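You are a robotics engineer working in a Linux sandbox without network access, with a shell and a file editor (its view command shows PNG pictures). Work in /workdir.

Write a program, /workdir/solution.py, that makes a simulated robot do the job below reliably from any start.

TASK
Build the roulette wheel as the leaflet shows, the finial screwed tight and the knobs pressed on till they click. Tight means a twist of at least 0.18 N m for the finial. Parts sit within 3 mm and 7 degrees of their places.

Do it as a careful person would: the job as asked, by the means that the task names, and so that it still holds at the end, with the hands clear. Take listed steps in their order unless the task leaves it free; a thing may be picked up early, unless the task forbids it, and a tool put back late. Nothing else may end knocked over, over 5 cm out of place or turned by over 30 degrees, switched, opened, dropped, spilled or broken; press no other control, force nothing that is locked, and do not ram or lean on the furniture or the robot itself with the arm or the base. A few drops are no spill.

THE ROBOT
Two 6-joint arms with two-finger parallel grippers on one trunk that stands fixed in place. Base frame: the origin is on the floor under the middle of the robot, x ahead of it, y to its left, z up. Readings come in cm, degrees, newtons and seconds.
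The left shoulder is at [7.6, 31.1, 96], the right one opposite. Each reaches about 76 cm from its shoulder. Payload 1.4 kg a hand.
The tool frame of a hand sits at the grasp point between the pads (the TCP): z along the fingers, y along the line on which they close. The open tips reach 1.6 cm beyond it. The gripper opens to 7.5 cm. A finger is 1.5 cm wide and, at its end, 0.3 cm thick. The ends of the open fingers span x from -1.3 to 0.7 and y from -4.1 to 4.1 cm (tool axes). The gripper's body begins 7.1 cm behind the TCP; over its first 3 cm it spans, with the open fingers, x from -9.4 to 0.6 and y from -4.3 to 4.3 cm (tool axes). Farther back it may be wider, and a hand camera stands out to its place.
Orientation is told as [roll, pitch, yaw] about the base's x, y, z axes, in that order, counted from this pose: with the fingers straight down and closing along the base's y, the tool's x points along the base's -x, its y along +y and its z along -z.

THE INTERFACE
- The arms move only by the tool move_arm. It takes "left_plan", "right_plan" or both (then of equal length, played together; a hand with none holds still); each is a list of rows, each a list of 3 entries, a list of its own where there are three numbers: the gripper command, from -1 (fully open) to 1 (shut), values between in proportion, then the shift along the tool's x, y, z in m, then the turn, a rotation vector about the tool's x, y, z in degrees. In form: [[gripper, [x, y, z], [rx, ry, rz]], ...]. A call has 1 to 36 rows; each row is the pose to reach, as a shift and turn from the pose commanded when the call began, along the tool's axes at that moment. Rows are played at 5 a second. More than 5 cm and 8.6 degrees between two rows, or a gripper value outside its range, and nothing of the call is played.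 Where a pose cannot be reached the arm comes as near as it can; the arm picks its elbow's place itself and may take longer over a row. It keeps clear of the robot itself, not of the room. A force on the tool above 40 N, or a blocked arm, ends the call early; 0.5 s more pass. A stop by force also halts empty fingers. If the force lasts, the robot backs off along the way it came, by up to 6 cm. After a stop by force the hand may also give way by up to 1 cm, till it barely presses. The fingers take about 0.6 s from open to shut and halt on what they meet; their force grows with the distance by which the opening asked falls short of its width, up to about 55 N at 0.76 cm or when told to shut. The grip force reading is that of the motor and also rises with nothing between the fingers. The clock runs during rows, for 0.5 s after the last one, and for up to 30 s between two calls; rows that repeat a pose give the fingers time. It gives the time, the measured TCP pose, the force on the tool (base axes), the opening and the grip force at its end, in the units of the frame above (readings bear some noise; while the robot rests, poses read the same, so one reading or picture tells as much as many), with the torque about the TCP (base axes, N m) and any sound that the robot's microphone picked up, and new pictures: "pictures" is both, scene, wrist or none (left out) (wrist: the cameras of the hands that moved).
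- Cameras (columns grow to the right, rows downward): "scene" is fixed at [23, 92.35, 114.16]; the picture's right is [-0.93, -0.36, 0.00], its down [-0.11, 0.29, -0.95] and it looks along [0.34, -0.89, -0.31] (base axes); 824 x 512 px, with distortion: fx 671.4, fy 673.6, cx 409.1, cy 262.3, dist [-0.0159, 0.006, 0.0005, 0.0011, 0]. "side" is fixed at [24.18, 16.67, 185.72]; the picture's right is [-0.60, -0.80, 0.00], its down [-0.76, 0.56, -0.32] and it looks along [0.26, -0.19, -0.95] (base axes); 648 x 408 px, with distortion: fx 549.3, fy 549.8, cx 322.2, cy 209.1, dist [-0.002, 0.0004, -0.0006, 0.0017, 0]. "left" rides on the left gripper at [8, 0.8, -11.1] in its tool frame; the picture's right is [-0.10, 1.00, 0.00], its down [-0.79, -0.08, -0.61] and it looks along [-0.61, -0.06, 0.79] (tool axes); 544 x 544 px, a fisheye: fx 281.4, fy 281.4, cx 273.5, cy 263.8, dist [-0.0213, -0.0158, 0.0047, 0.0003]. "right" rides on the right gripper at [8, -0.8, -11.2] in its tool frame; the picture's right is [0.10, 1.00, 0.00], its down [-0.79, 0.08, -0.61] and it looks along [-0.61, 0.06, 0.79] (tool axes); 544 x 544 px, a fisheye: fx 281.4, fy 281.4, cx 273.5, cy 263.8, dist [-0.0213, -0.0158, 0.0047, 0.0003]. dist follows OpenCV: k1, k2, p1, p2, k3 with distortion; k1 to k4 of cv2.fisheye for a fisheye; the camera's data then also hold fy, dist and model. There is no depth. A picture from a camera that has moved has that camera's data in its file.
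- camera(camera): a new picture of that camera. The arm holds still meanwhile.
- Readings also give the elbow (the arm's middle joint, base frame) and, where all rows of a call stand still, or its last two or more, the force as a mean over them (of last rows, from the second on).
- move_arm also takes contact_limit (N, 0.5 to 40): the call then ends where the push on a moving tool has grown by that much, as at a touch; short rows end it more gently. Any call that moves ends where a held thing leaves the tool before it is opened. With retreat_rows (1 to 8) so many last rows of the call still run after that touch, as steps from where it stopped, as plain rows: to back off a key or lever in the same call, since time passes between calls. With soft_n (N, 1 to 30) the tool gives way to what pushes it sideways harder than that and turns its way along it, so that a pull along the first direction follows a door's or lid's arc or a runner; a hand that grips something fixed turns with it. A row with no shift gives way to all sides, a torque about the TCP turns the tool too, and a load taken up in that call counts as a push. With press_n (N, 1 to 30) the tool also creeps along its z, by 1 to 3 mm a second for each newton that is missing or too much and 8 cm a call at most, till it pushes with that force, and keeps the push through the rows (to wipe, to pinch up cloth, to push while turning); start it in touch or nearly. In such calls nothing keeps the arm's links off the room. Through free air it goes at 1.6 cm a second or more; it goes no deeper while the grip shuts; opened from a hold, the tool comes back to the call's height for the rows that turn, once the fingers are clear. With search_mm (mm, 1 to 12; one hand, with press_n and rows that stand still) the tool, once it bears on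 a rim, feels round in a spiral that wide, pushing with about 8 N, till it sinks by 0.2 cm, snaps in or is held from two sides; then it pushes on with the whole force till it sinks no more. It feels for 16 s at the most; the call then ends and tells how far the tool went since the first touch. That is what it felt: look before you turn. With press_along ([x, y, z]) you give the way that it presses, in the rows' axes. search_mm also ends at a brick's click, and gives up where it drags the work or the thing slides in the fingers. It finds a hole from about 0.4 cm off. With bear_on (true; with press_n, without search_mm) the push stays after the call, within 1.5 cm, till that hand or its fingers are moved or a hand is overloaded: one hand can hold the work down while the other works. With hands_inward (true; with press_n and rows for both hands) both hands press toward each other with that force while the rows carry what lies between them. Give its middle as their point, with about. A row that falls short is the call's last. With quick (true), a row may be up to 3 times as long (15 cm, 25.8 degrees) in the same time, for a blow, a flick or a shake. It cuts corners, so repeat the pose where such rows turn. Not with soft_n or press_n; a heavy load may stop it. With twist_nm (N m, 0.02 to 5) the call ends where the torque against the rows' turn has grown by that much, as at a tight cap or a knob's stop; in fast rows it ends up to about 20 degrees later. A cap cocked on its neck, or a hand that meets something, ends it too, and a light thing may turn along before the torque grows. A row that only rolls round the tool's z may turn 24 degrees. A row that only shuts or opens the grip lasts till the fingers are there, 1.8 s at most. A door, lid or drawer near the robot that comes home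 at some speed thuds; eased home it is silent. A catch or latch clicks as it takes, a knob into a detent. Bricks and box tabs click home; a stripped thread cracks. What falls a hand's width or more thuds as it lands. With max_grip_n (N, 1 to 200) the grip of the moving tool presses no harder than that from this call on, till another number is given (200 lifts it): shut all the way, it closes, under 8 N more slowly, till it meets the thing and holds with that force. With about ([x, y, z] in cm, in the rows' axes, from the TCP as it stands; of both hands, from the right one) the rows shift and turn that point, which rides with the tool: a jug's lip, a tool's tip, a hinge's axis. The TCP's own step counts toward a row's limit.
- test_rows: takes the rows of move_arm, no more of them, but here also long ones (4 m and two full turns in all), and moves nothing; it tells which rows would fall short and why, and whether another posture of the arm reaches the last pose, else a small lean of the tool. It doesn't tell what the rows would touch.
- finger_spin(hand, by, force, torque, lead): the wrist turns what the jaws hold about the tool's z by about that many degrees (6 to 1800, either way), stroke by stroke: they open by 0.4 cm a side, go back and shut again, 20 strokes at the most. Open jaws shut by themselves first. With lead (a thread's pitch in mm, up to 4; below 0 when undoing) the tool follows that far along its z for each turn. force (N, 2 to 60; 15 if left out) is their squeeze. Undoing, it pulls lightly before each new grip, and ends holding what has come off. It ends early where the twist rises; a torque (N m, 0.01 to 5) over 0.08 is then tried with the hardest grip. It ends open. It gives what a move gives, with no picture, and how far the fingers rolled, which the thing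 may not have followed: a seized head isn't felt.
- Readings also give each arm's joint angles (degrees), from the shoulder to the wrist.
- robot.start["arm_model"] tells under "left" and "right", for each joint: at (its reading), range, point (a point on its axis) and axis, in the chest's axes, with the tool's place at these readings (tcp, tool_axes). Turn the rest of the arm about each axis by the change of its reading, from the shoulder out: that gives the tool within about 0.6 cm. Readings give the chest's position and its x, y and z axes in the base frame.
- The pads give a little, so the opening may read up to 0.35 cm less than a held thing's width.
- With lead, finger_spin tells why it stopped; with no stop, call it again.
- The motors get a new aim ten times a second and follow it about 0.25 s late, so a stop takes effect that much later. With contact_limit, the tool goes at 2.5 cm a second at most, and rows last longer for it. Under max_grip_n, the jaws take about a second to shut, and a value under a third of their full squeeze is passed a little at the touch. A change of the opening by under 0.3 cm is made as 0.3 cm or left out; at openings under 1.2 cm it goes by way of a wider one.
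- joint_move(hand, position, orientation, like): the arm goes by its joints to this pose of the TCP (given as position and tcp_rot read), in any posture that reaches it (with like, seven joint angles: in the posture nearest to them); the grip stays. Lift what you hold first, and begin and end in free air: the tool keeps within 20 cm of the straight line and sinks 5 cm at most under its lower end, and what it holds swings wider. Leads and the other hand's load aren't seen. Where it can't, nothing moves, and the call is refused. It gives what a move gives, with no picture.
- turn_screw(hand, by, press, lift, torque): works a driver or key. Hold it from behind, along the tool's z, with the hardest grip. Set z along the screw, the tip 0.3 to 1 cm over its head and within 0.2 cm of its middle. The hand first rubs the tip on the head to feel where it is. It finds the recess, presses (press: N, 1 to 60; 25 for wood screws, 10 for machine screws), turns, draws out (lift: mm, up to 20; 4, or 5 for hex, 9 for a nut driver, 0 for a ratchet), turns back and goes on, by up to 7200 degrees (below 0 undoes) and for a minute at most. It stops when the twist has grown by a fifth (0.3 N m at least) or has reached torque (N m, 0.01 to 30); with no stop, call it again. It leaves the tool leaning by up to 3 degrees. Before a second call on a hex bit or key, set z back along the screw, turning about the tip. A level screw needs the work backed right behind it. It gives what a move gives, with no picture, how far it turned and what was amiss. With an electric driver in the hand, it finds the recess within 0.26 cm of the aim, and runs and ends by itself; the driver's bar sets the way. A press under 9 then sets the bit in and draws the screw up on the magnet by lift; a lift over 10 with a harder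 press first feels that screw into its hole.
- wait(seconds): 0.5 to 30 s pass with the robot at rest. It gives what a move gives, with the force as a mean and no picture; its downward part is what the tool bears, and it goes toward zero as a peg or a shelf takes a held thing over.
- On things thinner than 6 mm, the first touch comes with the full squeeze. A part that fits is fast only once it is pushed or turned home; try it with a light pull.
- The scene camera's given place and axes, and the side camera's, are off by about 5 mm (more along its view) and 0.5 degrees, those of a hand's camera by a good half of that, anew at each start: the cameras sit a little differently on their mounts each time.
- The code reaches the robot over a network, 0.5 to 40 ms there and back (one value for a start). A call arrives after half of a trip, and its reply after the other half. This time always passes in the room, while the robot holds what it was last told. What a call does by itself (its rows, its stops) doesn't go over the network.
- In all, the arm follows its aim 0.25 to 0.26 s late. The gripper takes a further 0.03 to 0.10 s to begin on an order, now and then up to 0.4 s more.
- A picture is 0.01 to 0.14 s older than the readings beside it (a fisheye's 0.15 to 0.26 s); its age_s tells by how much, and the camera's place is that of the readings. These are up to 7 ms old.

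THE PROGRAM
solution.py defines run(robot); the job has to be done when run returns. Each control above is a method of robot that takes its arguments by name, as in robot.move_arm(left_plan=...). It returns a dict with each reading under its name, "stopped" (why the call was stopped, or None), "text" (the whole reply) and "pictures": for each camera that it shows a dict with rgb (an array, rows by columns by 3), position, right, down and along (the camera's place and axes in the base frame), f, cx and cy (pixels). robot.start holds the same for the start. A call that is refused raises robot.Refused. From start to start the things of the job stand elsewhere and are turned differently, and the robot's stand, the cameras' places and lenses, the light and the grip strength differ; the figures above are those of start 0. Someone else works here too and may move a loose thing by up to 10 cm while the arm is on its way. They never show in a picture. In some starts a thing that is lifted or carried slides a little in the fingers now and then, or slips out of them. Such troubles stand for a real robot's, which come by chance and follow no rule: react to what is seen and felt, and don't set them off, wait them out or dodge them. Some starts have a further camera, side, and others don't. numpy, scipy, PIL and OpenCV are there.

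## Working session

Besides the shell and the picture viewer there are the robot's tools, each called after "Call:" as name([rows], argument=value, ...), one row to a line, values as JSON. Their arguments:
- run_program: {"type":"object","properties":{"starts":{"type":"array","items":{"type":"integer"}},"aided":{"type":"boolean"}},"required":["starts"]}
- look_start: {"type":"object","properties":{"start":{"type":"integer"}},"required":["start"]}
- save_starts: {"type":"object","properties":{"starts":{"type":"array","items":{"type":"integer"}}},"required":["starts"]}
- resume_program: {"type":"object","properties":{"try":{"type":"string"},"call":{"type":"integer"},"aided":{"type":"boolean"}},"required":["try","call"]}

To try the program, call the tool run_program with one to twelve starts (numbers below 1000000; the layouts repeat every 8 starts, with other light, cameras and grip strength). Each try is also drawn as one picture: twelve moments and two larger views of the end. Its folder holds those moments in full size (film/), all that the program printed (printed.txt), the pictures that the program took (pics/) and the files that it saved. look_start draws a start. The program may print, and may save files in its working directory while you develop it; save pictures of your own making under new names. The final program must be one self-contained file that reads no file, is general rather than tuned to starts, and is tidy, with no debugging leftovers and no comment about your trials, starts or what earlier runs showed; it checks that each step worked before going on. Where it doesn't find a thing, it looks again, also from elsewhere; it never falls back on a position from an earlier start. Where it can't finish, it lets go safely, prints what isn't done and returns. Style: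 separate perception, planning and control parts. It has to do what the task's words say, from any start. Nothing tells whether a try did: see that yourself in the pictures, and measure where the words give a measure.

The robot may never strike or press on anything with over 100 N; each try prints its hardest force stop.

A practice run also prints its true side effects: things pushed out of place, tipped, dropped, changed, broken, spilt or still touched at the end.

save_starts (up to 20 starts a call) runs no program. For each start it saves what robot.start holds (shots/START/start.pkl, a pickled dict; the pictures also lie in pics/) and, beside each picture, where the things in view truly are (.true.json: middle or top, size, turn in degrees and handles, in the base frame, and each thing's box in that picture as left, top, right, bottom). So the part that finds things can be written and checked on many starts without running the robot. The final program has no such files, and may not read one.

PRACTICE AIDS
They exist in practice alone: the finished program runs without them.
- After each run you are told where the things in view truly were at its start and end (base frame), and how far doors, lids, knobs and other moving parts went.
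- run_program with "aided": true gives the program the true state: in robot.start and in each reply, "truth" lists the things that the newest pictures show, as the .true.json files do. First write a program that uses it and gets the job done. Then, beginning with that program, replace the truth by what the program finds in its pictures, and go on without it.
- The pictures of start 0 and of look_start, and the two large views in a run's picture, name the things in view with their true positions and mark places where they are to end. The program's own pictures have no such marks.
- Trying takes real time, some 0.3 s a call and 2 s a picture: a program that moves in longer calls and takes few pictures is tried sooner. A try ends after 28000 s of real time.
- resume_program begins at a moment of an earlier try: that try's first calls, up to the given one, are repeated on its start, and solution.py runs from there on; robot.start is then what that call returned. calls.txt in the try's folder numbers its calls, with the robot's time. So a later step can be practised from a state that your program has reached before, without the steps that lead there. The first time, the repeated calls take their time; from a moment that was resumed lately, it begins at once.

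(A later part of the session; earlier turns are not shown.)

```bash
cd /workdir; cat src/90_job.py src/50_space.py src/52_grasps.py
```

```text
class Job:
    """Builds the wheel in the leaflet's order, and picks up the thread again after a setback."""

    MOST_SETBACKS, MOST_SHIFTS = 20, 10

    def __init__(self, robot):
        self.cell = Cell(robot)
        self.world, self.arms = self.cell.world, self.cell.arms
        self.fitter = Fitter(self.cell)
        self.turner = Turner(self.cell, self.fitter)
        self.setbacks = self.shifts = 0
        self.cross_seen = False

    def build(self):
        if self.world.bowl is None:
            self.cell.survey()
        trouble = None
        while self.world.still_to_fit() or not self.world.finial_tight:
            mark(self)
            try:
                if trouble:
                    trouble, cause = None, trouble
                    self.recover(cause)
                self.advance()
            except Trouble as new:
                note("TROUBLE", new, where())
                trouble, self.setbacks = new, self.setbacks + 1
                if self.setbacks > self.MOST_SETBACKS:
                    raise

    def advance(self):
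        """Does the next piece of work."""
        kind = (self.world.still_to_fit() + [A_KNOB])[0]
        holder = next((arm for arm in self.arms if arm.grip), None)
        if holder:
            self.finish_carry(holder)
        elif kind is not A_DEFLECTOR and not middle_is_handy(self.world, self.arms) and self.draw_bowl_in():
            pass
        elif kind is A_KNOB and not self.world.finial_tight:
            self.screw()
        elif kind is not A_KNOB or self.present_pin():
            self.fetch(kind)

    def fetch(self, kind):
        """Takes a loose part toward its seat, unless the bowl has to be moved first."""
        if not self.world.loose(kind):
            raise Missing(Thing(kind, np.eye(4)))
        plan = plan_carry(self.world, self.arms, kind, 0.5)
        if kind is A_DEFLECTOR and plan.cost > FAIR_COST and self.turn_slots_near():
            return
        if plan.cost == np.inf:
            plan = plan_carry(self.world, self.arms, kind, 0.0)
        if plan.cost == np.inf:
            raise Trouble(f"no arm can bring the {kind.name} to its seat")
        note("PLAN", kind.name, plan.take.arm.side, "%.1f" % plan.cost, "lean %.0f yaws %.0f %.0f" % (plan.take.lean / DEG, plan.take.yaw / DEG, plan.put.yaw / DEG), plan.take.thing.point[:2], plan.put.thing.point)
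        self.fitter.take(plan.take)
        self.fitter.put(plan.put)

    def finish_carry(self, arm):
        """Brings a part that is already in a hand to a seat, or else back to the table."""
        kind, home = arm.grip.kind, arm.grip.home
        grasp = plan_put(self.world, arm, self.world.open_seats(kind)) if arm.grip.setbacks < 2 else None
        places = [home] if home.on else bare_places(self.world, kind, [arm], arm.hand[:3, 3], 8)
        grasp = grasp or plan_put(self.world, arm, places)
        arm.grip.setbacks += 1
        if grasp is None:
            raise Trouble(f"there is no place to put the {kind.name}")
        self.fitter.put(grasp)

    def shift_bowl(self, awkwardness, turns):
        shift = plan_shift(self.world, self.arms, awkwardness, turns) if self.shifts < self.MOST_SHIFTS else None
        if shift:
            self.shifts += 1
            self.turner.shift_bowl(shift)
        return shift is not None

    def turn_slots_near(self):
        part = self.world.loose(A_DEFLECTOR)[0]
        arm = min(self.arms, key=lambda arm: length(part.root.point - arm.model.base))
        return self.shift_bowl(slots_awkwardness(arm, self.world.open_seats(A_DEFLECTOR)), np.arange(-60, 61, 15) * DEG)

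    def draw_bowl_in(self):
        parts = [thing.point for thing in self.world.loose(A_KNOB)] or [self.world.bowl.point]
        worker = min(self.arms, key=lambda arm: length(np.mean(parts + [self.world.bowl.point] * 4, axis=0) - arm.model.base))
        return self.shift_bowl(middle_awkwardness(worker), np.array([0, -15, 15]) * DEG)

    def screw(self):
        finial, self.cross_seen = self.world.fitted(A_FINIAL)[0], False
        if finial.place[2, 3] > FINIAL_TIGHT + 0.01:
            self.turner.run_down(finial)
        else:
            self.turner.tighten(finial)

    def present_pin(self):
        """Gives True once the cross has been seen with an empty pin where a hand can press hard enough."""
        if not self.cross_seen:
            self.turner.find_cross()
            self.cross_seen = True
        angle = plan_spin(self.world, self.arms)
        if angle:
            self.cross_seen = False
            self.turner.spin(self.world.fitted(A_FINIAL)[0], angle)
        return not angle

    def back_off(self):
        """Takes both hands off the work; a part that is held stays held."""
        for arm in sorted(self.arms, key=lambda arm: -arm.hand[2, 3]):
            if not arm.parked:
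                arm.relax()
                if not arm.grip and arm.opening == 0 and arm.gap > 0.3:
                    arm.set_grip(arm.gap + 1.5)
                self.cell.rise(arm, 4)

    def recover(self, trouble):
        """Brings what is known up to date after a setback."""
        self.back_off()
        self.cross_seen = False
        if isinstance(trouble, Missing) and trouble.thing.root is self.world.bowl:
            self.cell.seek_bowl()
        elif isinstance(trouble, Missing) and trouble.thing.on:
            self.world.things.remove(trouble.thing)
        elif isinstance(trouble, (Missing, Dropped)):
            shots = self.cell.overview() + getattr(trouble, "shots", [])
            self.cell.find_bowl(shots)
            self.world.take_stock(shots)

    def stand_down(self):
        """Puts down what is held and takes the hands clear."""
        for arm in self.arms:
            for _ in range(2):
                try:
                    if arm.grip:
                        arm.grip.setbacks = 2
                        self.finish_carry(arm)
                    self.cell.park(arm)
                except Trouble:
                    with suppress(Trouble):
                        self.back_off()

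    def left_undone(self):
        undone = [kind.name for kind in self.world.still_to_fit()]
        return undone + ["tightening the finial"] * (not self.world.finial_tight)


def run(robot):
    job = Job(robot)
    try:
        job.build()
    except Trouble as trouble:
        print(f"Stopped, as {trouble}. Not done: {', '.join(job.left_undone())}.")
    else:
        print("The wheel is built.")
    job.stand_down()
# ======================================================================================
# Planning
# ======================================================================================

def hand_yaw(pose):
    return heading(pose[:3, 1]) - math.pi / 2


def arc_between(base, start, end):
    """Poses from start to end round an arm's base; a load that is upright at both ends stays so."""
    def polar(pose):
        out = pose[:3, 3] - base
        swing = heading(out - pose[:3, :3] @ HAND_OFFSET)
        yaw = swing + wrapped(hand_yaw(pose) - swing)
        return np.array([heading(out), length(out[:2]), out[2], yaw]), rot_z(-yaw) @ pose[:3, :3]

    (first, first_axes), (last, last_axes) = polar(start), polar(end)
    tipping, change = rotation_vector(last_axes @ first_axes.T), last - first
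    travel = length([change[0] * max(first[1], last[1]), change[1], change[2]])
    count = 1 + int(max(travel / 1.5, math.hypot(change[3], length(tipping)) / (6 * DEG)))
    poses = []
    for part in np.arange(1, count + 1) / count:
        swing, out, up, yaw = first + part * change
        poses.append(frame(base + out * direction(swing) + up * UP, rot_z(yaw) @ rotation(part * tipping) @ first_axes))
    return poses


def line_between(start, end, pace=1.0, turn=5 * DEG):
    step = step_between(start, end)
    count = 1 + int(max(length(step[:3]) / pace, length(step[3:]) / turn))
    return [nudged(start, step * k / count) for k in range(1, count)] + [end]


def body_balls(model, joints, gap):
    hand = hand_balls(round(gap, 1))
    return np.vstack([np.c_[carry(model.hand(joints), hand[:, :3]), hand[:, 3]], arm_balls(model.base, joints)])


def ball_gap(first, second):
    return (np.linalg.norm(first[:, None, :3] - second[:, :3], axis=2) - first[:, 3:] - second[:, 3]).min()


class Space:
    """What one arm has to keep clear of: the table, the things, the robot's plate and, on a route, the other arm.

    It may come close to the things that go with the one that it works on, and touch those in without.
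    """

    def __init__(self, world, arm, working_on=None, without=(), floor=0.0, margin=0.5):
        self.arm, self.model, self.table = arm, arm.model, world.height + floor
        self.obstacles = [(thing.kind.shape, thing.pose, -0.08 if working_on and thing.root is working_on.root else margin)
                          for thing in world.things if thing not in without]
        self.other_arm = None

    def joints(self, pose, reserve=0.0):
        """The joint angles for a pose, if they keep a reserve from their limits."""
        joints = self.model.joints(pose)
        if joints is None or (joints < JOINT_LOW + reserve * np.array([1, 1, 3, 1, 1, 1])).any():
            return None
        return joints if (joints <= JOINT_HIGH - reserve).all() else None

    def room(self, pose, gap, grip=None, reserve=0.0):
        """The least clearance with the hand at a pose."""
        joints = self.joints(pose, reserve)
        if joints is None:
            return -np.inf
        balls = body_balls(self.model, joints, gap)
        load = carry(pose @ grip.pose, grip.kind.shape.corners) if grip else np.zeros((0, 3))
        centres, radii = np.vstack([balls[:, :3], load]), np.r_[balls[:, 3], np.zeros(len(load))]
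        least = min(3.0, (centres[:, 2] - radii).min() - self.table, self.plate_room(pose, joints, centres, radii))
        for shape, place, margin in self.obstacles:
            if length(place[:3, 3] - pose[:3, 3]) < shape.extent + 22:
                local = localise(place, centres)
                near = np.linalg.norm(local, axis=1) - radii < shape.extent + least + margin
                if near.any():
                    least = min(least, (shape.distance(local[near]) - radii[near]).min() - margin)
        return least if self.other_arm is None else min(least, ball_gap(balls[balls[:, 3] > 0.3], self.other_arm) - 1)

    def plate_room(self, pose, joints, centres, radii):
        """The robot holds off from its own shoulder plate, going by its readings and by open fingers."""
        if pose[0, 3] > 34:
            return np.inf
        hand = hand_balls(OPEN)
        as_read = PLATE.distance(carry(tool_pose(self.model.base, joints), hand[:, :3])) - hand[:, 3]
        return min((PLATE.distance(centres) - radii).min(), as_read.min()) - 0.5

    def highest(self, pose, rise):
        """A pose raised by as much of a rise as the joints allow."""
        while rise > 0.5 and self.joints(raised(pose, rise), 1.5 * DEG) is None:
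            rise -= 0.25
        return raised(pose, rise)

    def route(self, start, end, gap, grip=None):
        """A way that rises, swings over and comes down, high enough to pass over small things."""
        other = self.arm.other
        self.other_arm = body_balls(other.model, other.joints, other.gap)
        rooms = [self.room(pose, gap, grip) for pose in (start, end)]
        if rooms[1] == -np.inf:
            raise Trouble("a place is out of reach")

        def free(path, wanted):
            """Near an end that is itself tight, a way may be about as tight."""
            return all(self.room(pose, gap, grip) >= min(wanted, *(
                max(room, -3) - 0.25 + 0.25 * apart(pose, tight) for tight, room in zip((start, end), rooms)))
                for pose in path[::-1])

        def high(pose):
            return (pose @ grip.pose)[2, 3] > self.table + 4.4 if grip else pose[2, 3] > self.table + 8.5

        for wanted, any_height in ((1.5, apart(start, end) < 4), (1.5, True), (0.8, True), (0.3, True)):
            ups, downs = ([next((path for path in self.climbs(pose, rise)
                                 if (any_height or high(path[-1])) and free(path, wanted)), None)
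                           for rise in (0, 2, 4, 7, 11, 16)] for pose in (start, end))
            pairs = [(up, down) for up in ups for down in downs if up and down]
            for up, down in sorted(pairs, key=lambda pair: pair[0][-1][2, 3] + pair[1][-1][2, 3]):
                over = arc_between(self.model.base, up[-1], down[-1])
                if free(over[::5], wanted) and free(over, wanted):
                    return up[1:] + over + down[-2::-1]
        raise Trouble("there is no free way for the arm")

    def climbs(self, pose, rise):
        """Ways up from a pose: straight, or drawing in or leaning out where the wrist has no more play."""
        if not rise:
            yield [pose]
            return
        out = direction(heading(pose[:3, 3] - self.model.base))
        for shift, lean in ((0, 0), (-3, 0), (3, 0), (0, 10), (-6, 10), (0, 22)):
            first = raised(pose, min(rise, 2))
            top = nudged(pose, np.r_[rise * UP + shift * out, lean * DEG * np.cross(out, UP)])
            yield [pose] + line_between(pose, first) + line_between(first, top)
# ---- how to hold a part, and by which arm ----------------------------------------------

LEANS = np.array([10, 5, 15, 0, 20, 25, -5, 30, -10, 35, -15, 40, -20, 45, -25, 50, -30, 55]) * DEG
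FAIR_COST, KNOB_PUSH = 6.0, 20.0


def grasp_pose(kind, place, yaw, lean):
    """The hand round a part that stands upright at a place."""
    along = 0.3 * np.clip(lean / (30 * DEG), -1, 1)
    axes = hand_axes(yaw, lean)
    height = kind.tip_height + (FINGER_FRONT - abs(along)) * abs(math.sin(lean))
    return frame(place[:3, 3] + height * UP - axes @ (along, 0, FINGER_TIP), axes)


def lean_cost(lean):
    return (abs(lean - 10 * DEG) / (20 * DEG)) ** 1.5


@dataclass
class Grasp:
    """How an arm holds a part at one place."""
    arm: "Arm"
    thing: Thing
    yaw: float
    lean: float
    cost: float = 0.0


class Reach:
    """The best grasp of one arm for each lean, at a part that is to be taken or a place that is to get one."""

    def __init__(self, world, arm, thing, margin=0.5):
        self.thing, self.kind, self.known = thing, thing.kind, {}
        self.space = Space(world, arm, thing, without=[thing], margin=margin)
        self.seat = thing not in world.things and thing.root is world.bowl
        keyed = thing in world.things or thing.kind is A_DEFLECTOR
        self.yaws = [yaw_of(thing.pose) + turn for turn in self.kind.grip_turns if keyed]
        self.yaws = self.yaws or heading(thing.point - arm.model.base) + np.arange(-120, 121, 15) * DEG

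    def __getitem__(self, lean):
        if lean not in self.known:
            grasps = [Grasp(self.space.arm, self.thing, yaw, lean, self.posture_cost(yaw, lean)) for yaw in self.yaws]
            grasps = sorted((grasp for grasp in grasps if grasp.cost < np.inf), key=lambda grasp: grasp.cost)
            self.known[lean] = next(filter(self.is_clear, grasps), Grasp(self.space.arm, self.thing, 0, lean, np.inf))
        return self.known[lean]

    def best(self, count=1):
        grasps = []
        for lean in LEANS:
            if len(grasps) < count or lean_cost(lean) < grasps[count - 1].cost:
                grasps = sorted(grasps + [self[lean]], key=lambda grasp: grasp.cost)
        return [grasp for grasp in grasps[:count] if grasp.cost < np.inf]

    def posture_cost(self, yaw, lean):
        model, point = self.space.model, self.thing.point
        pose = grasp_pose(self.kind, self.thing.pose, yaw, lean)
        joints = self.space.joints(pose, 3 * DEG)
        if joints is None:
            return np.inf
        play = np.minimum(joints - JOINT_LOW, JOINT_HIGH - joints) / np.array([10, 10, 35, 8, 15, 15]) / DEG
        hidden = PLATE.cuts(point[None] + self.kind.tip_height * UP, carry(raised(pose, 3), model.mount[:3, 3]), 1.2)[0]
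        cost = lean_cost(lean) + 0.3 * joints[5] ** 2 + 2 * np.square(np.maximum(0, 1 - play)).sum() + 3 * hidden
        if self.seat and self.kind is A_KNOB:
            strength = model.strength(pose, point)
            cost += max(0, 28 - strength) / 4 if strength > KNOB_PUSH else np.inf
        return cost

    def is_clear(self, grasp):
        pose = grasp_pose(self.kind, self.thing.pose, grasp.yaw, grasp.lean)
        rise = self.kind.entry + 1 if self.seat else 2
        return (self.space.room(pose, self.kind.opening) >= 0
                and self.space.room(raised(pose, rise), self.kind.opening, reserve=2 * DEG) >= 0)


@dataclass
class Carry:
    take: Grasp = None
    put: Grasp = None
    cost: float = np.inf


def cheapest(carries):
    return min(carries, key=lambda item: item.cost, default=Carry())


def direct_carry(source, target):
    best = Carry()
    for lean in LEANS:
        if 2 * lean_cost(lean) < best.cost and source[lean].cost < best.cost:
            best = cheapest([best, Carry(source[lean], target[lean], source[lean].cost + target[lean].cost)])
    return best


def bare_places(world, kind, arms, near, count):
    """Places on the bare table where a part can stand for a while, well within the reach of some arms."""
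    table, wanted = world.table, kind.shape.corners[:, :2].max() + 1.5
    free = cv2.distanceTransform((table.top & (table.bare | table.under(BOWL, world.bowl.pose, 2))).astype(np.uint8),
                                 cv2.DIST_L2, 3) * table.PACE
    points = table.points[::8, ::8][free[::8, ::8] > wanted]
    room = np.min([thing.kind.shape.distance(localise(thing.pose, points + 0.5 * UP)) for thing in world.things], axis=0)
    room = np.minimum(room, points[:, 0] - 20) - wanted
    points, room = points[room > 0.5], room[room > 0.5]
    costs = sum(np.square(np.linalg.norm(points - arm.model.base, axis=1) - 47) for arm in arms) / 40
    costs += np.linalg.norm(points - near, axis=1) / 20 + np.maximum(0, 5 - room)
    chosen = []
    for point in points[np.argsort(costs)]:
        if len(chosen) < count and all(length(point - other) > 5 for other in chosen):
            chosen.append(point)
    return [Thing(kind, upright(point)) for point in chosen]


def staged_carry(world, source, target):
    """The first leg of a carry by way of the table, where the part is gripped anew or changes hands."""
    takes, puts, best = source.best(4), target.best(3), Carry()
    arms = source.space.arm, target.space.arm
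    for place in bare_places(world, source.kind, arms, target.thing.point, 5) if takes and puts else ():
        there, again = (Reach(world, arm, place) for arm in arms)
        first = cheapest(Carry(take, there[take.lean], take.cost + 0.3 * there[take.lean].cost) for take in takes)
        onward = min(put.cost + again[put.lean].cost for put in puts)
        best = cheapest([best, Carry(first.take, first.put, first.cost + onward + 2.5)])
    return best


def plan_carry(world, arms, kind, margin):
    """How to bring a loose part of a kind to a seat, or at least nearer to one."""
    sources = [Reach(world, arm, part, margin) for arm in arms for part in world.loose(kind)]
    targets = [Reach(world, arm, seat, margin) for arm in arms for seat in world.open_seats(kind)]
    sources, targets = ([reach for reach in group if reach.best()] for group in (sources, targets))
    each = [cheapest(direct_carry(source, target) for source in sources if source.space.arm is target.space.arm)
            for target in targets]
    fair = [item for item in each if item.cost < FAIR_COST]
    if kind is A_DEFLECTOR:
        return max(fair, key=lambda item: item.put.cost) if fair else cheapest(each)
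    if fair or not sources or not targets:
        return cheapest(each)
    source, target = (min(group, key=lambda reach: reach.best()[0].cost) for group in (sources, targets))
    return cheapest(each + [staged_carry(world, source, target)])


def plan_put(world, arm, seats):
    """Where an arm can put the part that it holds: the best of some seats, or None."""
    grasps = [Reach(world, arm, seat, 0.2)[arm.grip.lean] for seat in seats]
    return min((grasp for grasp in grasps if grasp.cost < np.inf), key=lambda grasp: grasp.cost, default=None)
```

```bash
cd /workdir; cat src/35_calibration.py src/39_world.py src/55_views.py
```

```text
# ---- where the hands truly are -------------------------------------------------------

class ArmModel:
    """Turns an arm's readings into the true pose of its hand and camera, and back."""

    # Joint offsets, joint gains, sag of three joints, three link lengths, tool shift, base shift.
    DEVIATIONS = np.concatenate([[3 * DEG] * 6, [0.007] * 6, [0.6 * DEG] * 3, [0.008] * 3, [0.1] * 3, [0.2] * 3])

    def __init__(self, base, mount, lens):
        self.base, self.mount, self.lens = base, mount, lens
        self.errors = np.zeros(len(self.DEVIATIONS))
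        self.cloth = None

    def hand(self, joints, errors=None):
        offsets, gains, sag, stretch, tool, base = np.split(self.errors if errors is None else errors,
                                                            (6, 12, 15, 18, 21))
        true = joints + offsets + gains * joints
        true[1:4] += sag * (math.sin(joints[1]), math.cos(joints[1] + joints[2]), math.cos(joints[1:4].sum()))
        *points, axes = arm_points(self.base + base, true)
        return frame(points[-1] + stretch @ np.diff(points, axis=0) + axes @ (HAND_OFFSET + tool), axes)

    def joints(self, pose):
        """The readings at which the hand is truly at a pose; None if it is out of reach."""
        wanted = joints = joints_for(self.base, pose)
        for _ in range(3):
            reached = None if joints is None else joints_for(self.base, self.hand(joints))
            if reached is None:
                return None
            joints = joints + wanted - reached
        return joints

    def strain(self, pose, force, point):
        """The give of the joints when the hand, at a pose, pushes on a point with a force in N."""
        joints = self.joints(pose)
        start = self.hand(joints)
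        slopes = np.array([step_between(start, self.hand(joints + 1e-5 * axis)) for axis in np.eye(6)]) * 1e5
        return slopes @ np.r_[force, np.cross(point - pose[:3, 3], force) / 100] / 100 / STIFFNESS

    def strength(self, pose, point):
        """How hard the hand can press down on a point before the robot takes the arm for blocked."""
        joints = self.joints(pose)
        aim = self.hand(joints + self.strain(pose, -10 * UP, point))
        return 10 * MOST_GIVE / length(aim[:3, 3] - pose[:3, 3])

    def sight_fingers(self, shots):
        """Finds the camera's true place on the hand from pictures of the fingers."""
        doubt = spread(0.35, 0.35, 0.25 * DEG, 0.25 * DEG)
        prior = np.linalg.inv(doubt)
        matches = [locate(View(shot.picture, self.mount), FingerLines(shot.gap), np.eye(4), doubt) for shot in shots]
        matches = [match for match in matches if match.score > 0.55]
        if not matches:
            raise Trouble("a hand camera does not show its fingers")
        steps = np.array([step_between(np.eye(4), match.pose) for match in matches])
        usual = np.argsort(np.linalg.norm(steps - np.median(steps, axis=0), axis=1))[:max(1, len(steps) * 4 // 5)]
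        total = prior + sum(matches[k].information for k in usual)
        step = np.linalg.solve(total, sum((matches[k].information + prior) @ steps[k] for k in usual))
        self.mount = inverse(nudged(np.eye(4), step)) @ self.mount


@dataclass
class Shot:
    """A picture with the readings beside it."""
    model: ArmModel
    picture: dict
    joints: np.ndarray
    gap: float
    load: tuple = None

    def view(self, past_load=True):
        """The picture at the camera's true pose; what the hand holds may count as hiding what is behind it."""
        hand = self.model.hand(self.joints)
        view = View(self.picture, hand @ self.model.mount)
        view.hand, view.blockers = hand, [(fingers(self.gap), hand, 0.08), (PLATE, np.eye(4), 0.5)]
        if self.load and past_load:
            view.blockers.append((self.load[0], hand @ self.load[1], 0.08))
        view.cloth = self.model.cloth
        return view


class Sighting:
    """The bowl as one shot shows it, relative to the hand."""

    NOISE = spread(0.06, 0.04, 0.12 * DEG, 0.16 * DEG)

    def __init__(self, shot, view, match):
        self.model, self.joints = shot.model, shot.joints
        self.hand_in_bowl = inverse(match.pose) @ view.hand
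        to_hand = np.eye(6)
        to_hand[:3, 3:] = np.cross(np.eye(3), view.hand[:3, 3] - match.pose[:3, 3]).T
        own = np.linalg.inv(match.information / 5 + np.linalg.inv(spread(3, 3, 0.2, 0.2)))
        self.weight = np.linalg.inv(np.linalg.cholesky(to_hand @ own @ to_hand.T + self.NOISE))
        self.bowl = match.pose


@dataclass
class Calibration:
    errors: dict
    bowls: list
    misfits: list
    cost: float


def calibrate(sightings, stands):
    """Fits the arms' errors so that the bowl stands still and level.

    stands numbers, for each sighting, the place where the bowl then stood. Gives the errors
    of each arm, the bowl's pose at each stand, and how badly each sighting fits.
    """
    models = list(dict.fromkeys(sighting.model for sighting in sightings))
    size, deviations = len(ArmModel.DEVIATIONS), ArmModel.DEVIATIONS
    first = [sightings[stands.index(stand)].bowl for stand in range(max(stands) + 1)]
    values = np.concatenate([model.errors / deviations for model in models]
                            + [[*bowl[:2, 3], yaw_of(bowl)] for bowl in first] + [[first[0][2, 3]]])
    free = size * len(models)
    prior = np.where(np.arange(len(values)) < free, 1.0, 1e-6)

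    def misfit(sighting, own):
        hand = sighting.model.hand(sighting.joints, own[:size] * deviations)
        x, y, yaw, height = own[size:]
        seen = yaw_of(sighting.bowl)
        bowl = upright((x, y, height), seen + wrapped(yaw - seen, 90 * DEG))
        return sighting.weight @ step_between(hand, bowl @ sighting.hand_in_bowl)

    for attempt in range(4):
        normal, pull, misfits = np.diag(prior), -prior * values * (prior == 1), []
        for sighting, stand in zip(sightings, stands):
            used = np.r_[size * models.index(sighting.model) + np.arange(size), free + 3 * stand + np.arange(3), -1]
            errors = misfit(sighting, values[used])
            slopes = np.array([misfit(sighting, values[used] + 1e-4 * axis) - errors for axis in np.eye(len(used))]) * 1e4
            weight = 1 / (1 + errors @ errors / 25) if attempt else 1
            normal[np.ix_(used, used)] += weight * slopes @ slopes.T
            pull[used] -= weight * slopes @ errors
            misfits.append(length(errors))
        values = values + np.linalg.solve(normal, pull)
    bowls = [upright((x, y, values[-1]), yaw) for x, y, yaw in values[free:-1].reshape(-1, 3)]
    errors = {model: values[size * k:size * (k + 1)] * deviations for k, model in enumerate(models)}
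    cost = values[:free] @ values[:free] + 25 * np.log1p(np.square(misfits) / 25).sum()
    return Calibration(errors, bowls, misfits, cost)


def calibrate_allowing_a_move(sightings):
    """As calibrate; if the sightings disagree, the bowl may have been moved between two of them."""
    count = len(sightings)
    still = calibrate(sightings, [0] * count)
    if max(still.misfits) < 6:
        return still
    moved = [calibrate(sightings, [0] * first + [1] * (count - first)) for first in range(1, count)]
    return min([still] + moved, key=lambda result: result.cost + 20 * len(result.bowls))


# ---- finding the bowl ----------------------------------------------------------------

def spot_bowl(view):
    """Seeks the bowl's light ring anywhere in a view, at any depth; gives its rough pose."""
    half, pace = 150, 0.012
    steps = np.arange(-half, half + 1) * pace
    rays = np.dstack([*np.meshgrid(steps, steps), -np.ones((len(steps),) * 2)])
    points = view.eye + 30 * rays
    seen = view.shows(points[::3, ::3].reshape(-1, 3)).reshape(points[::3, ::3].shape[:2]).astype(np.uint8)
    seen = cv2.erode(cv2.resize(seen, rays.shape[:2]), np.ones((5, 5), np.uint8))
    tones, level = (sample(image, view.project(points), cv2.INTER_LINEAR) for image in view.tones)
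    warmth = cv2.GaussianBlur((tones[..., 0] + 0.7 * tones[..., 2]) / (level + 10), (0, 0), 1)
    slopes = [cv2.Sobel(warmth, cv2.CV_32F, *order, scale=1 / 8) for order in ((1, 0), (0, 1))]
    slopes = [part * seen / (np.hypot(*slopes) + 0.04) for part in slopes]
    best = (0.0, None)
    for depth in np.geomspace(17, 48, 28):
        inner, outer = 9.37 / (depth + 0.45) / pace, 12.66 / depth / pace
        x, y = np.meshgrid(*[np.arange(-int(outer) - 3, int(outer) + 4, dtype=np.float32)] * 2)
        radius = np.hypot(x, y) + 1e-6
        rings = (np.exp(-(radius - inner) ** 2 / 3) / inner - np.exp(-(radius - outer) ** 2 / 3) / outer) / (38 * radius)
        score = sum(cv2.filter2D(part, -1, (rings * axis).astype(np.float32), borderType=cv2.BORDER_CONSTANT)
                    for part, axis in zip(slopes, (x, y)))
        at = np.unravel_index(score.argmax(), score.shape)
        if score[at] > best[0]:
            best = (score[at], upright(view.eye + depth * rays[at] - 4.03 * UP))
    return best


def fit_bowl(view, filled, expected, doubt, blockers=(), yaw_known=True):
    """Fits the bowl by its rings first and then by its slots, of which some may be filled."""
    slots, whole = bowl_shapes(filled)
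    rough = search(view, BOWL, expected, doubt, blockers)
    pose = refine(view, BOWL, rough.pose, doubt, blockers, expected, (10, 5, 3)).pose
    turns = np.arange(-6, 7, 1.5) if yaw_known else np.arange(-45, 45, 1.5)
    outlines = [Outline(view, slots, pose @ upright((0, 0, 0), turn * DEG), blockers) for turn in turns]
    pose = max(outlines, key=lambda outline: outline.best_shift(2)[1] if len(outline) else 0).pose
    return refine(view, whole, pose, doubt, blockers, reaches=(4, 2.5, 2))


def sight_bowl(shot, expected=None, filled=()):
    """The bowl in a shot, near where it is expected or else anywhere; None if it does not show well."""
    view, doubt = shot.view(), spread(1.5, 1.5, 4 * DEG, 0.5)
    yaw = 0.0 if expected is None else yaw_of(expected)
    for pose in [expected, None][expected is None:]:
        pose = spot_bowl(view)[1] if pose is None else pose
        if pose is not None:
            match = fit_bowl(view, filled, upright(pose[:3, 3], yaw), doubt, yaw_known=False)
            near = length(view.eye - match.pose[:3, 3]) < 60
            if match.score > 0.75 and match.share > 0.3 and near and tilt_of(match.pose) < 11 * DEG:
                return Sighting(shot, view, match)
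    return None
# ---- what is known, and keeping track of it ------------------------------------------

class Missing(Trouble):
    """A thing is not where it was believed to be."""

    def __init__(self, thing, *shots):
        super().__init__(f"the {thing.kind.name} is not to be found")
        self.thing, self.shots = thing, list(shots)


class World:
    """The table and the things on it. The wheel is the bowl with all that has been fitted to it."""

    def __init__(self):
        self.height, self.table = -np.inf, None
        self.bowl, self.things = None, []
        self.finial_tight = False

    @property
    def wheel(self):
        return [thing for thing in self.things if thing.root is self.bowl]

    def fitted(self, kind):
        return [thing for thing in self.wheel if thing.kind is kind]

    def loose(self, kind):
        return [thing for thing in self.things if thing.kind is kind and thing.root is not self.bowl]

    def still_to_fit(self):
        return [kind for kind in LEAFLET_ORDER for _ in range(len(kind.seats) - len(self.fitted(kind)))]

    def is_filled(self, kind, seat):
        return any(apart(seat, thing.place) < 1 for thing in self.fitted(kind))

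    def open_seats(self, kind):
        return [Thing(kind, seat, self.fitted(kind.base)[0]) for seat in kind.seats if not self.is_filled(kind, seat)]

    @property
    def filled_slots(self):
        return tuple(k for k, seat in enumerate(DEFLECTOR_SEATS) if self.is_filled(A_DEFLECTOR, seat))

    def blockers(self, thing):
        """The shapes that may hide a thing."""
        near = [other for other in self.things if other is not thing
                and length(other.point - thing.point) < other.kind.shape.extent + thing.kind.shape.extent + 8]
        if thing is self.bowl:
            near = [other for other in near if other.kind is not A_DEFLECTOR]
        return [(other.kind.shape, other.pose, -0.05 if other is thing.on else 0.03) for other in near]

    def take_stock(self, shots):
        """Maps the table anew and lists what stands on it beside the wheel."""
        wheel, wanted = self.wheel, self.still_to_fit()
        self.table = TableMap([shot.view() for shot in shots], self.height, as_blockers(wheel, 0.5))
        found = find_things(self.table, wheel, wanted)
        trays = [thing for thing in found if thing.kind is A_TRAY and A_DEFLECTOR in wanted]
        self.things = wheel + found + [Thing(A_DEFLECTOR, hole, tray) for tray in trays for hole in TRAY_HOLES]
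        note("stock", [(thing.kind.name[:3], *thing.point[:2].round(1).tolist()) for thing in found])


class Tracker:
    """The pose of a thing, made surer by every view in which it is found."""

    DRIFT = spread(0.03, 0.03, 0.1 * DEG, 0.1 * DEG)

    def __init__(self, world, thing, doubt, pose=None):
        self.world, self.thing, self.doubt = world, thing, doubt
        self.pose = thing.pose if pose is None else pose
        self.sightings = 0

    def match(self, view, blockers, yaws):
        if self.thing is self.world.bowl:
            return fit_bowl(view, self.world.filled_slots, self.pose, self.doubt, blockers)
        return locate(view, self.thing.kind.shape, self.pose, self.doubt, blockers, yaws)

    def update(self, view, yaws=(0.0,)):
        """Gives False if the thing should show in the view and does not."""
        blockers, self.doubt = self.world.blockers(self.thing), self.doubt + self.DRIFT
        if Outline(view, self.thing.kind.shape, self.pose, blockers).share < 0.15:
            note("hidden", self.thing.kind.name)
            return True
        match = self.match(view, blockers, yaws)
        note("see", self.thing.kind.name, match.score, match.share, step_between(self.pose, match.pose) / np.repeat([1, DEG], 3))
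        if match.score < 0.7:
            return False
        self.pose, self.doubt = match.pose, np.linalg.inv(np.linalg.inv(self.doubt) + match.information)
        self.sightings += 1
        return True


@dataclass
class Grip:
    """A part in a hand. taken is where in the hand it was gripped, pose where it was last seen there."""
    kind: Kind
    lean: float
    taken: np.ndarray
    pose: np.ndarray
    home: Thing
    setbacks: int = 0

    def update(self, view):
        """Looks for the part between the fingers; gives False if it is not to be seen there."""
        expected, axes = view.hand @ self.taken, view.hand[:3, :3]
        doubt = spread_in(axes, [0.1, 0.1, 0.1, 1 * DEG, 2 * DEG, 1 * DEG])
        match = locate(view, self.kind.shape, expected, doubt)
        slid = match.score < 0.8 or length(match.pose[:3, 3] - expected[:3, 3]) > 0.15
        note("held", match.score, match.share, step_between(self.taken, inverse(view.hand) @ match.pose) / np.repeat([1, DEG], 3))
        if slid:
            doubt = spread_in(axes, [0.25, 0.05, 0.25, 1 * DEG, 6 * DEG, 1 * DEG]) + spread(0, 0.4, 0, 0)
            match = max([match] + [locate(view, self.kind.shape, nudged(expected, np.r_[0, 0, 0, turn * DEG * axes[:, 1]]), doubt)
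                                   for turn in (0, -10, 10)], key=lambda match: match.score)
            note("slid", match.score, match.share, step_between(self.taken, inverse(view.hand) @ match.pose) / np.repeat([1, DEG], 3))
        if match.score < 0.65:
            return False
        self.pose = inverse(view.hand) @ match.pose
        self.taken = self.pose if slid else self.taken
        return True
# ---- where to look from ----------------------------------------------------------------

def polar_pose(base, swing, reach, height, yaw=0.0, lean=0.0):
    """A hand pose by its bearing and distance from an arm's base; yaw counts from that bearing."""
    return frame(base + reach * direction(swing) + height * UP, hand_axes(swing + yaw, lean))


def parking_pose(base, lean):
    return polar_pose(base, np.sign(base[1]) * 40 * DEG, 27 + max(0, 30 * lean), 3, 0, lean)


def survey_poses(base, attempt):
    """High poses from which one hand's camera sees its half of the table; other ones at each attempt."""
    inward, aside = -np.sign(base[1]), (0, 12, -12)[attempt % 3]
    return [polar_pose(base, inward * (swing + aside) * DEG, reach, height, inward * (yaw - 2 * aside) * DEG, lean * DEG)
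            for swing, reach, height, yaw, lean in
            ((-40, 32, 2, 0, 3), (-5, 42, 4, 0, 15), (0, 25, 0, 0, 0), (38, 42, 2, -10, 12), (48, 32, 0, -45, 0))]


def calibration_poses(space, bowl, count):
    """Postures, as unlike each other as can be, from which the camera sees much of the bowl."""
    base, random = space.model.base, np.random.default_rng(0)
    ring = carry(bowl, [slot[:3, 3] for slot in SLOTS])
    far = length((bowl[:3, 3] - base)[:2])
    view, found = View(space.model.lens, None), []
    for _ in range(1500):
        pose = polar_pose(base, heading(bowl[:3, 3] - base) + random.uniform(-0.8, 0.8), random.uniform(20, min(far + 6, 60)),
                          bowl[2, 3] - base[2] + random.uniform(16, 25), random.uniform(-1.2, 1.2), random.uniform(-0.2, 0.8))
        view.pose, view.blockers = pose @ space.model.mount, [(fingers(OPEN), pose, 0), (PLATE, np.eye(4), 0)]
        distance = length(view.eye - bowl[:3, 3])
        if distance < 46 and view.eye[2] - bowl[2, 3] > 0.55 * distance and view.shows(ring).sum() >= 6:
            if space.room(pose, OPEN, reserve=8 * DEG) > 2.5:
                found.append((distance, pose))
    found = [pose for _, pose in sorted(found, key=lambda item: item[0])[:max(20, len(found) // 2)]]
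    joints = np.array([space.model.joints(pose) for pose in found]).reshape(-1, 6) * (1, 1.5, 1.5, 1, 1.3, 0.6)
    chosen = [0] if found else []
    while 0 < len(chosen) < min(count, len(found)):
        chosen.append(np.linalg.norm(joints[:, None] - joints[chosen], axis=2).min(axis=1).argmax())
    return sorted((found[k] for k in chosen), key=hand_yaw)


def close_poses(space, thing, count):
    """Poses from which the camera sees a thing from nearby, from unlike directions."""
    random, view, found = np.random.default_rng(0), View(space.model.lens, None), []
    corners = carry(thing.pose, thing.kind.shape.corners)
    for _ in range(1500):
        yaw = heading(thing.point - space.model.base) + random.uniform(-1.9, 1.9)
        place = thing.point + random.uniform((-7, -7, 3), (7, 7, 8)) + thing.kind.height * UP
        pose = frame(place, hand_axes(yaw, random.uniform(-0.4, 0.9)))
        view.pose, view.blockers = pose @ space.model.mount, [(fingers(OPEN), pose, 0.5), (PLATE, np.eye(4), 1.2)]
        if len(found) < 60 and space.joints(pose, 4 * DEG) is not None and view.shows(corners).mean() > 0.95:
            if space.room(pose, OPEN) > 1.2:
                found.append((view.eye - thing.point, pose))
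    found = sorted(found, key=lambda item: length(item[0]))[:30]
    sights, chosen = unit(np.array([sight for sight, _ in found]).reshape(-1, 3)), [0] if found else []
    while 0 < len(chosen) < min(count, len(found)):
        chosen.append(np.linalg.norm(sights[:, None] - sights[chosen], axis=2).min(axis=1).argmax())
    return [found[k][1] for k in chosen]
```

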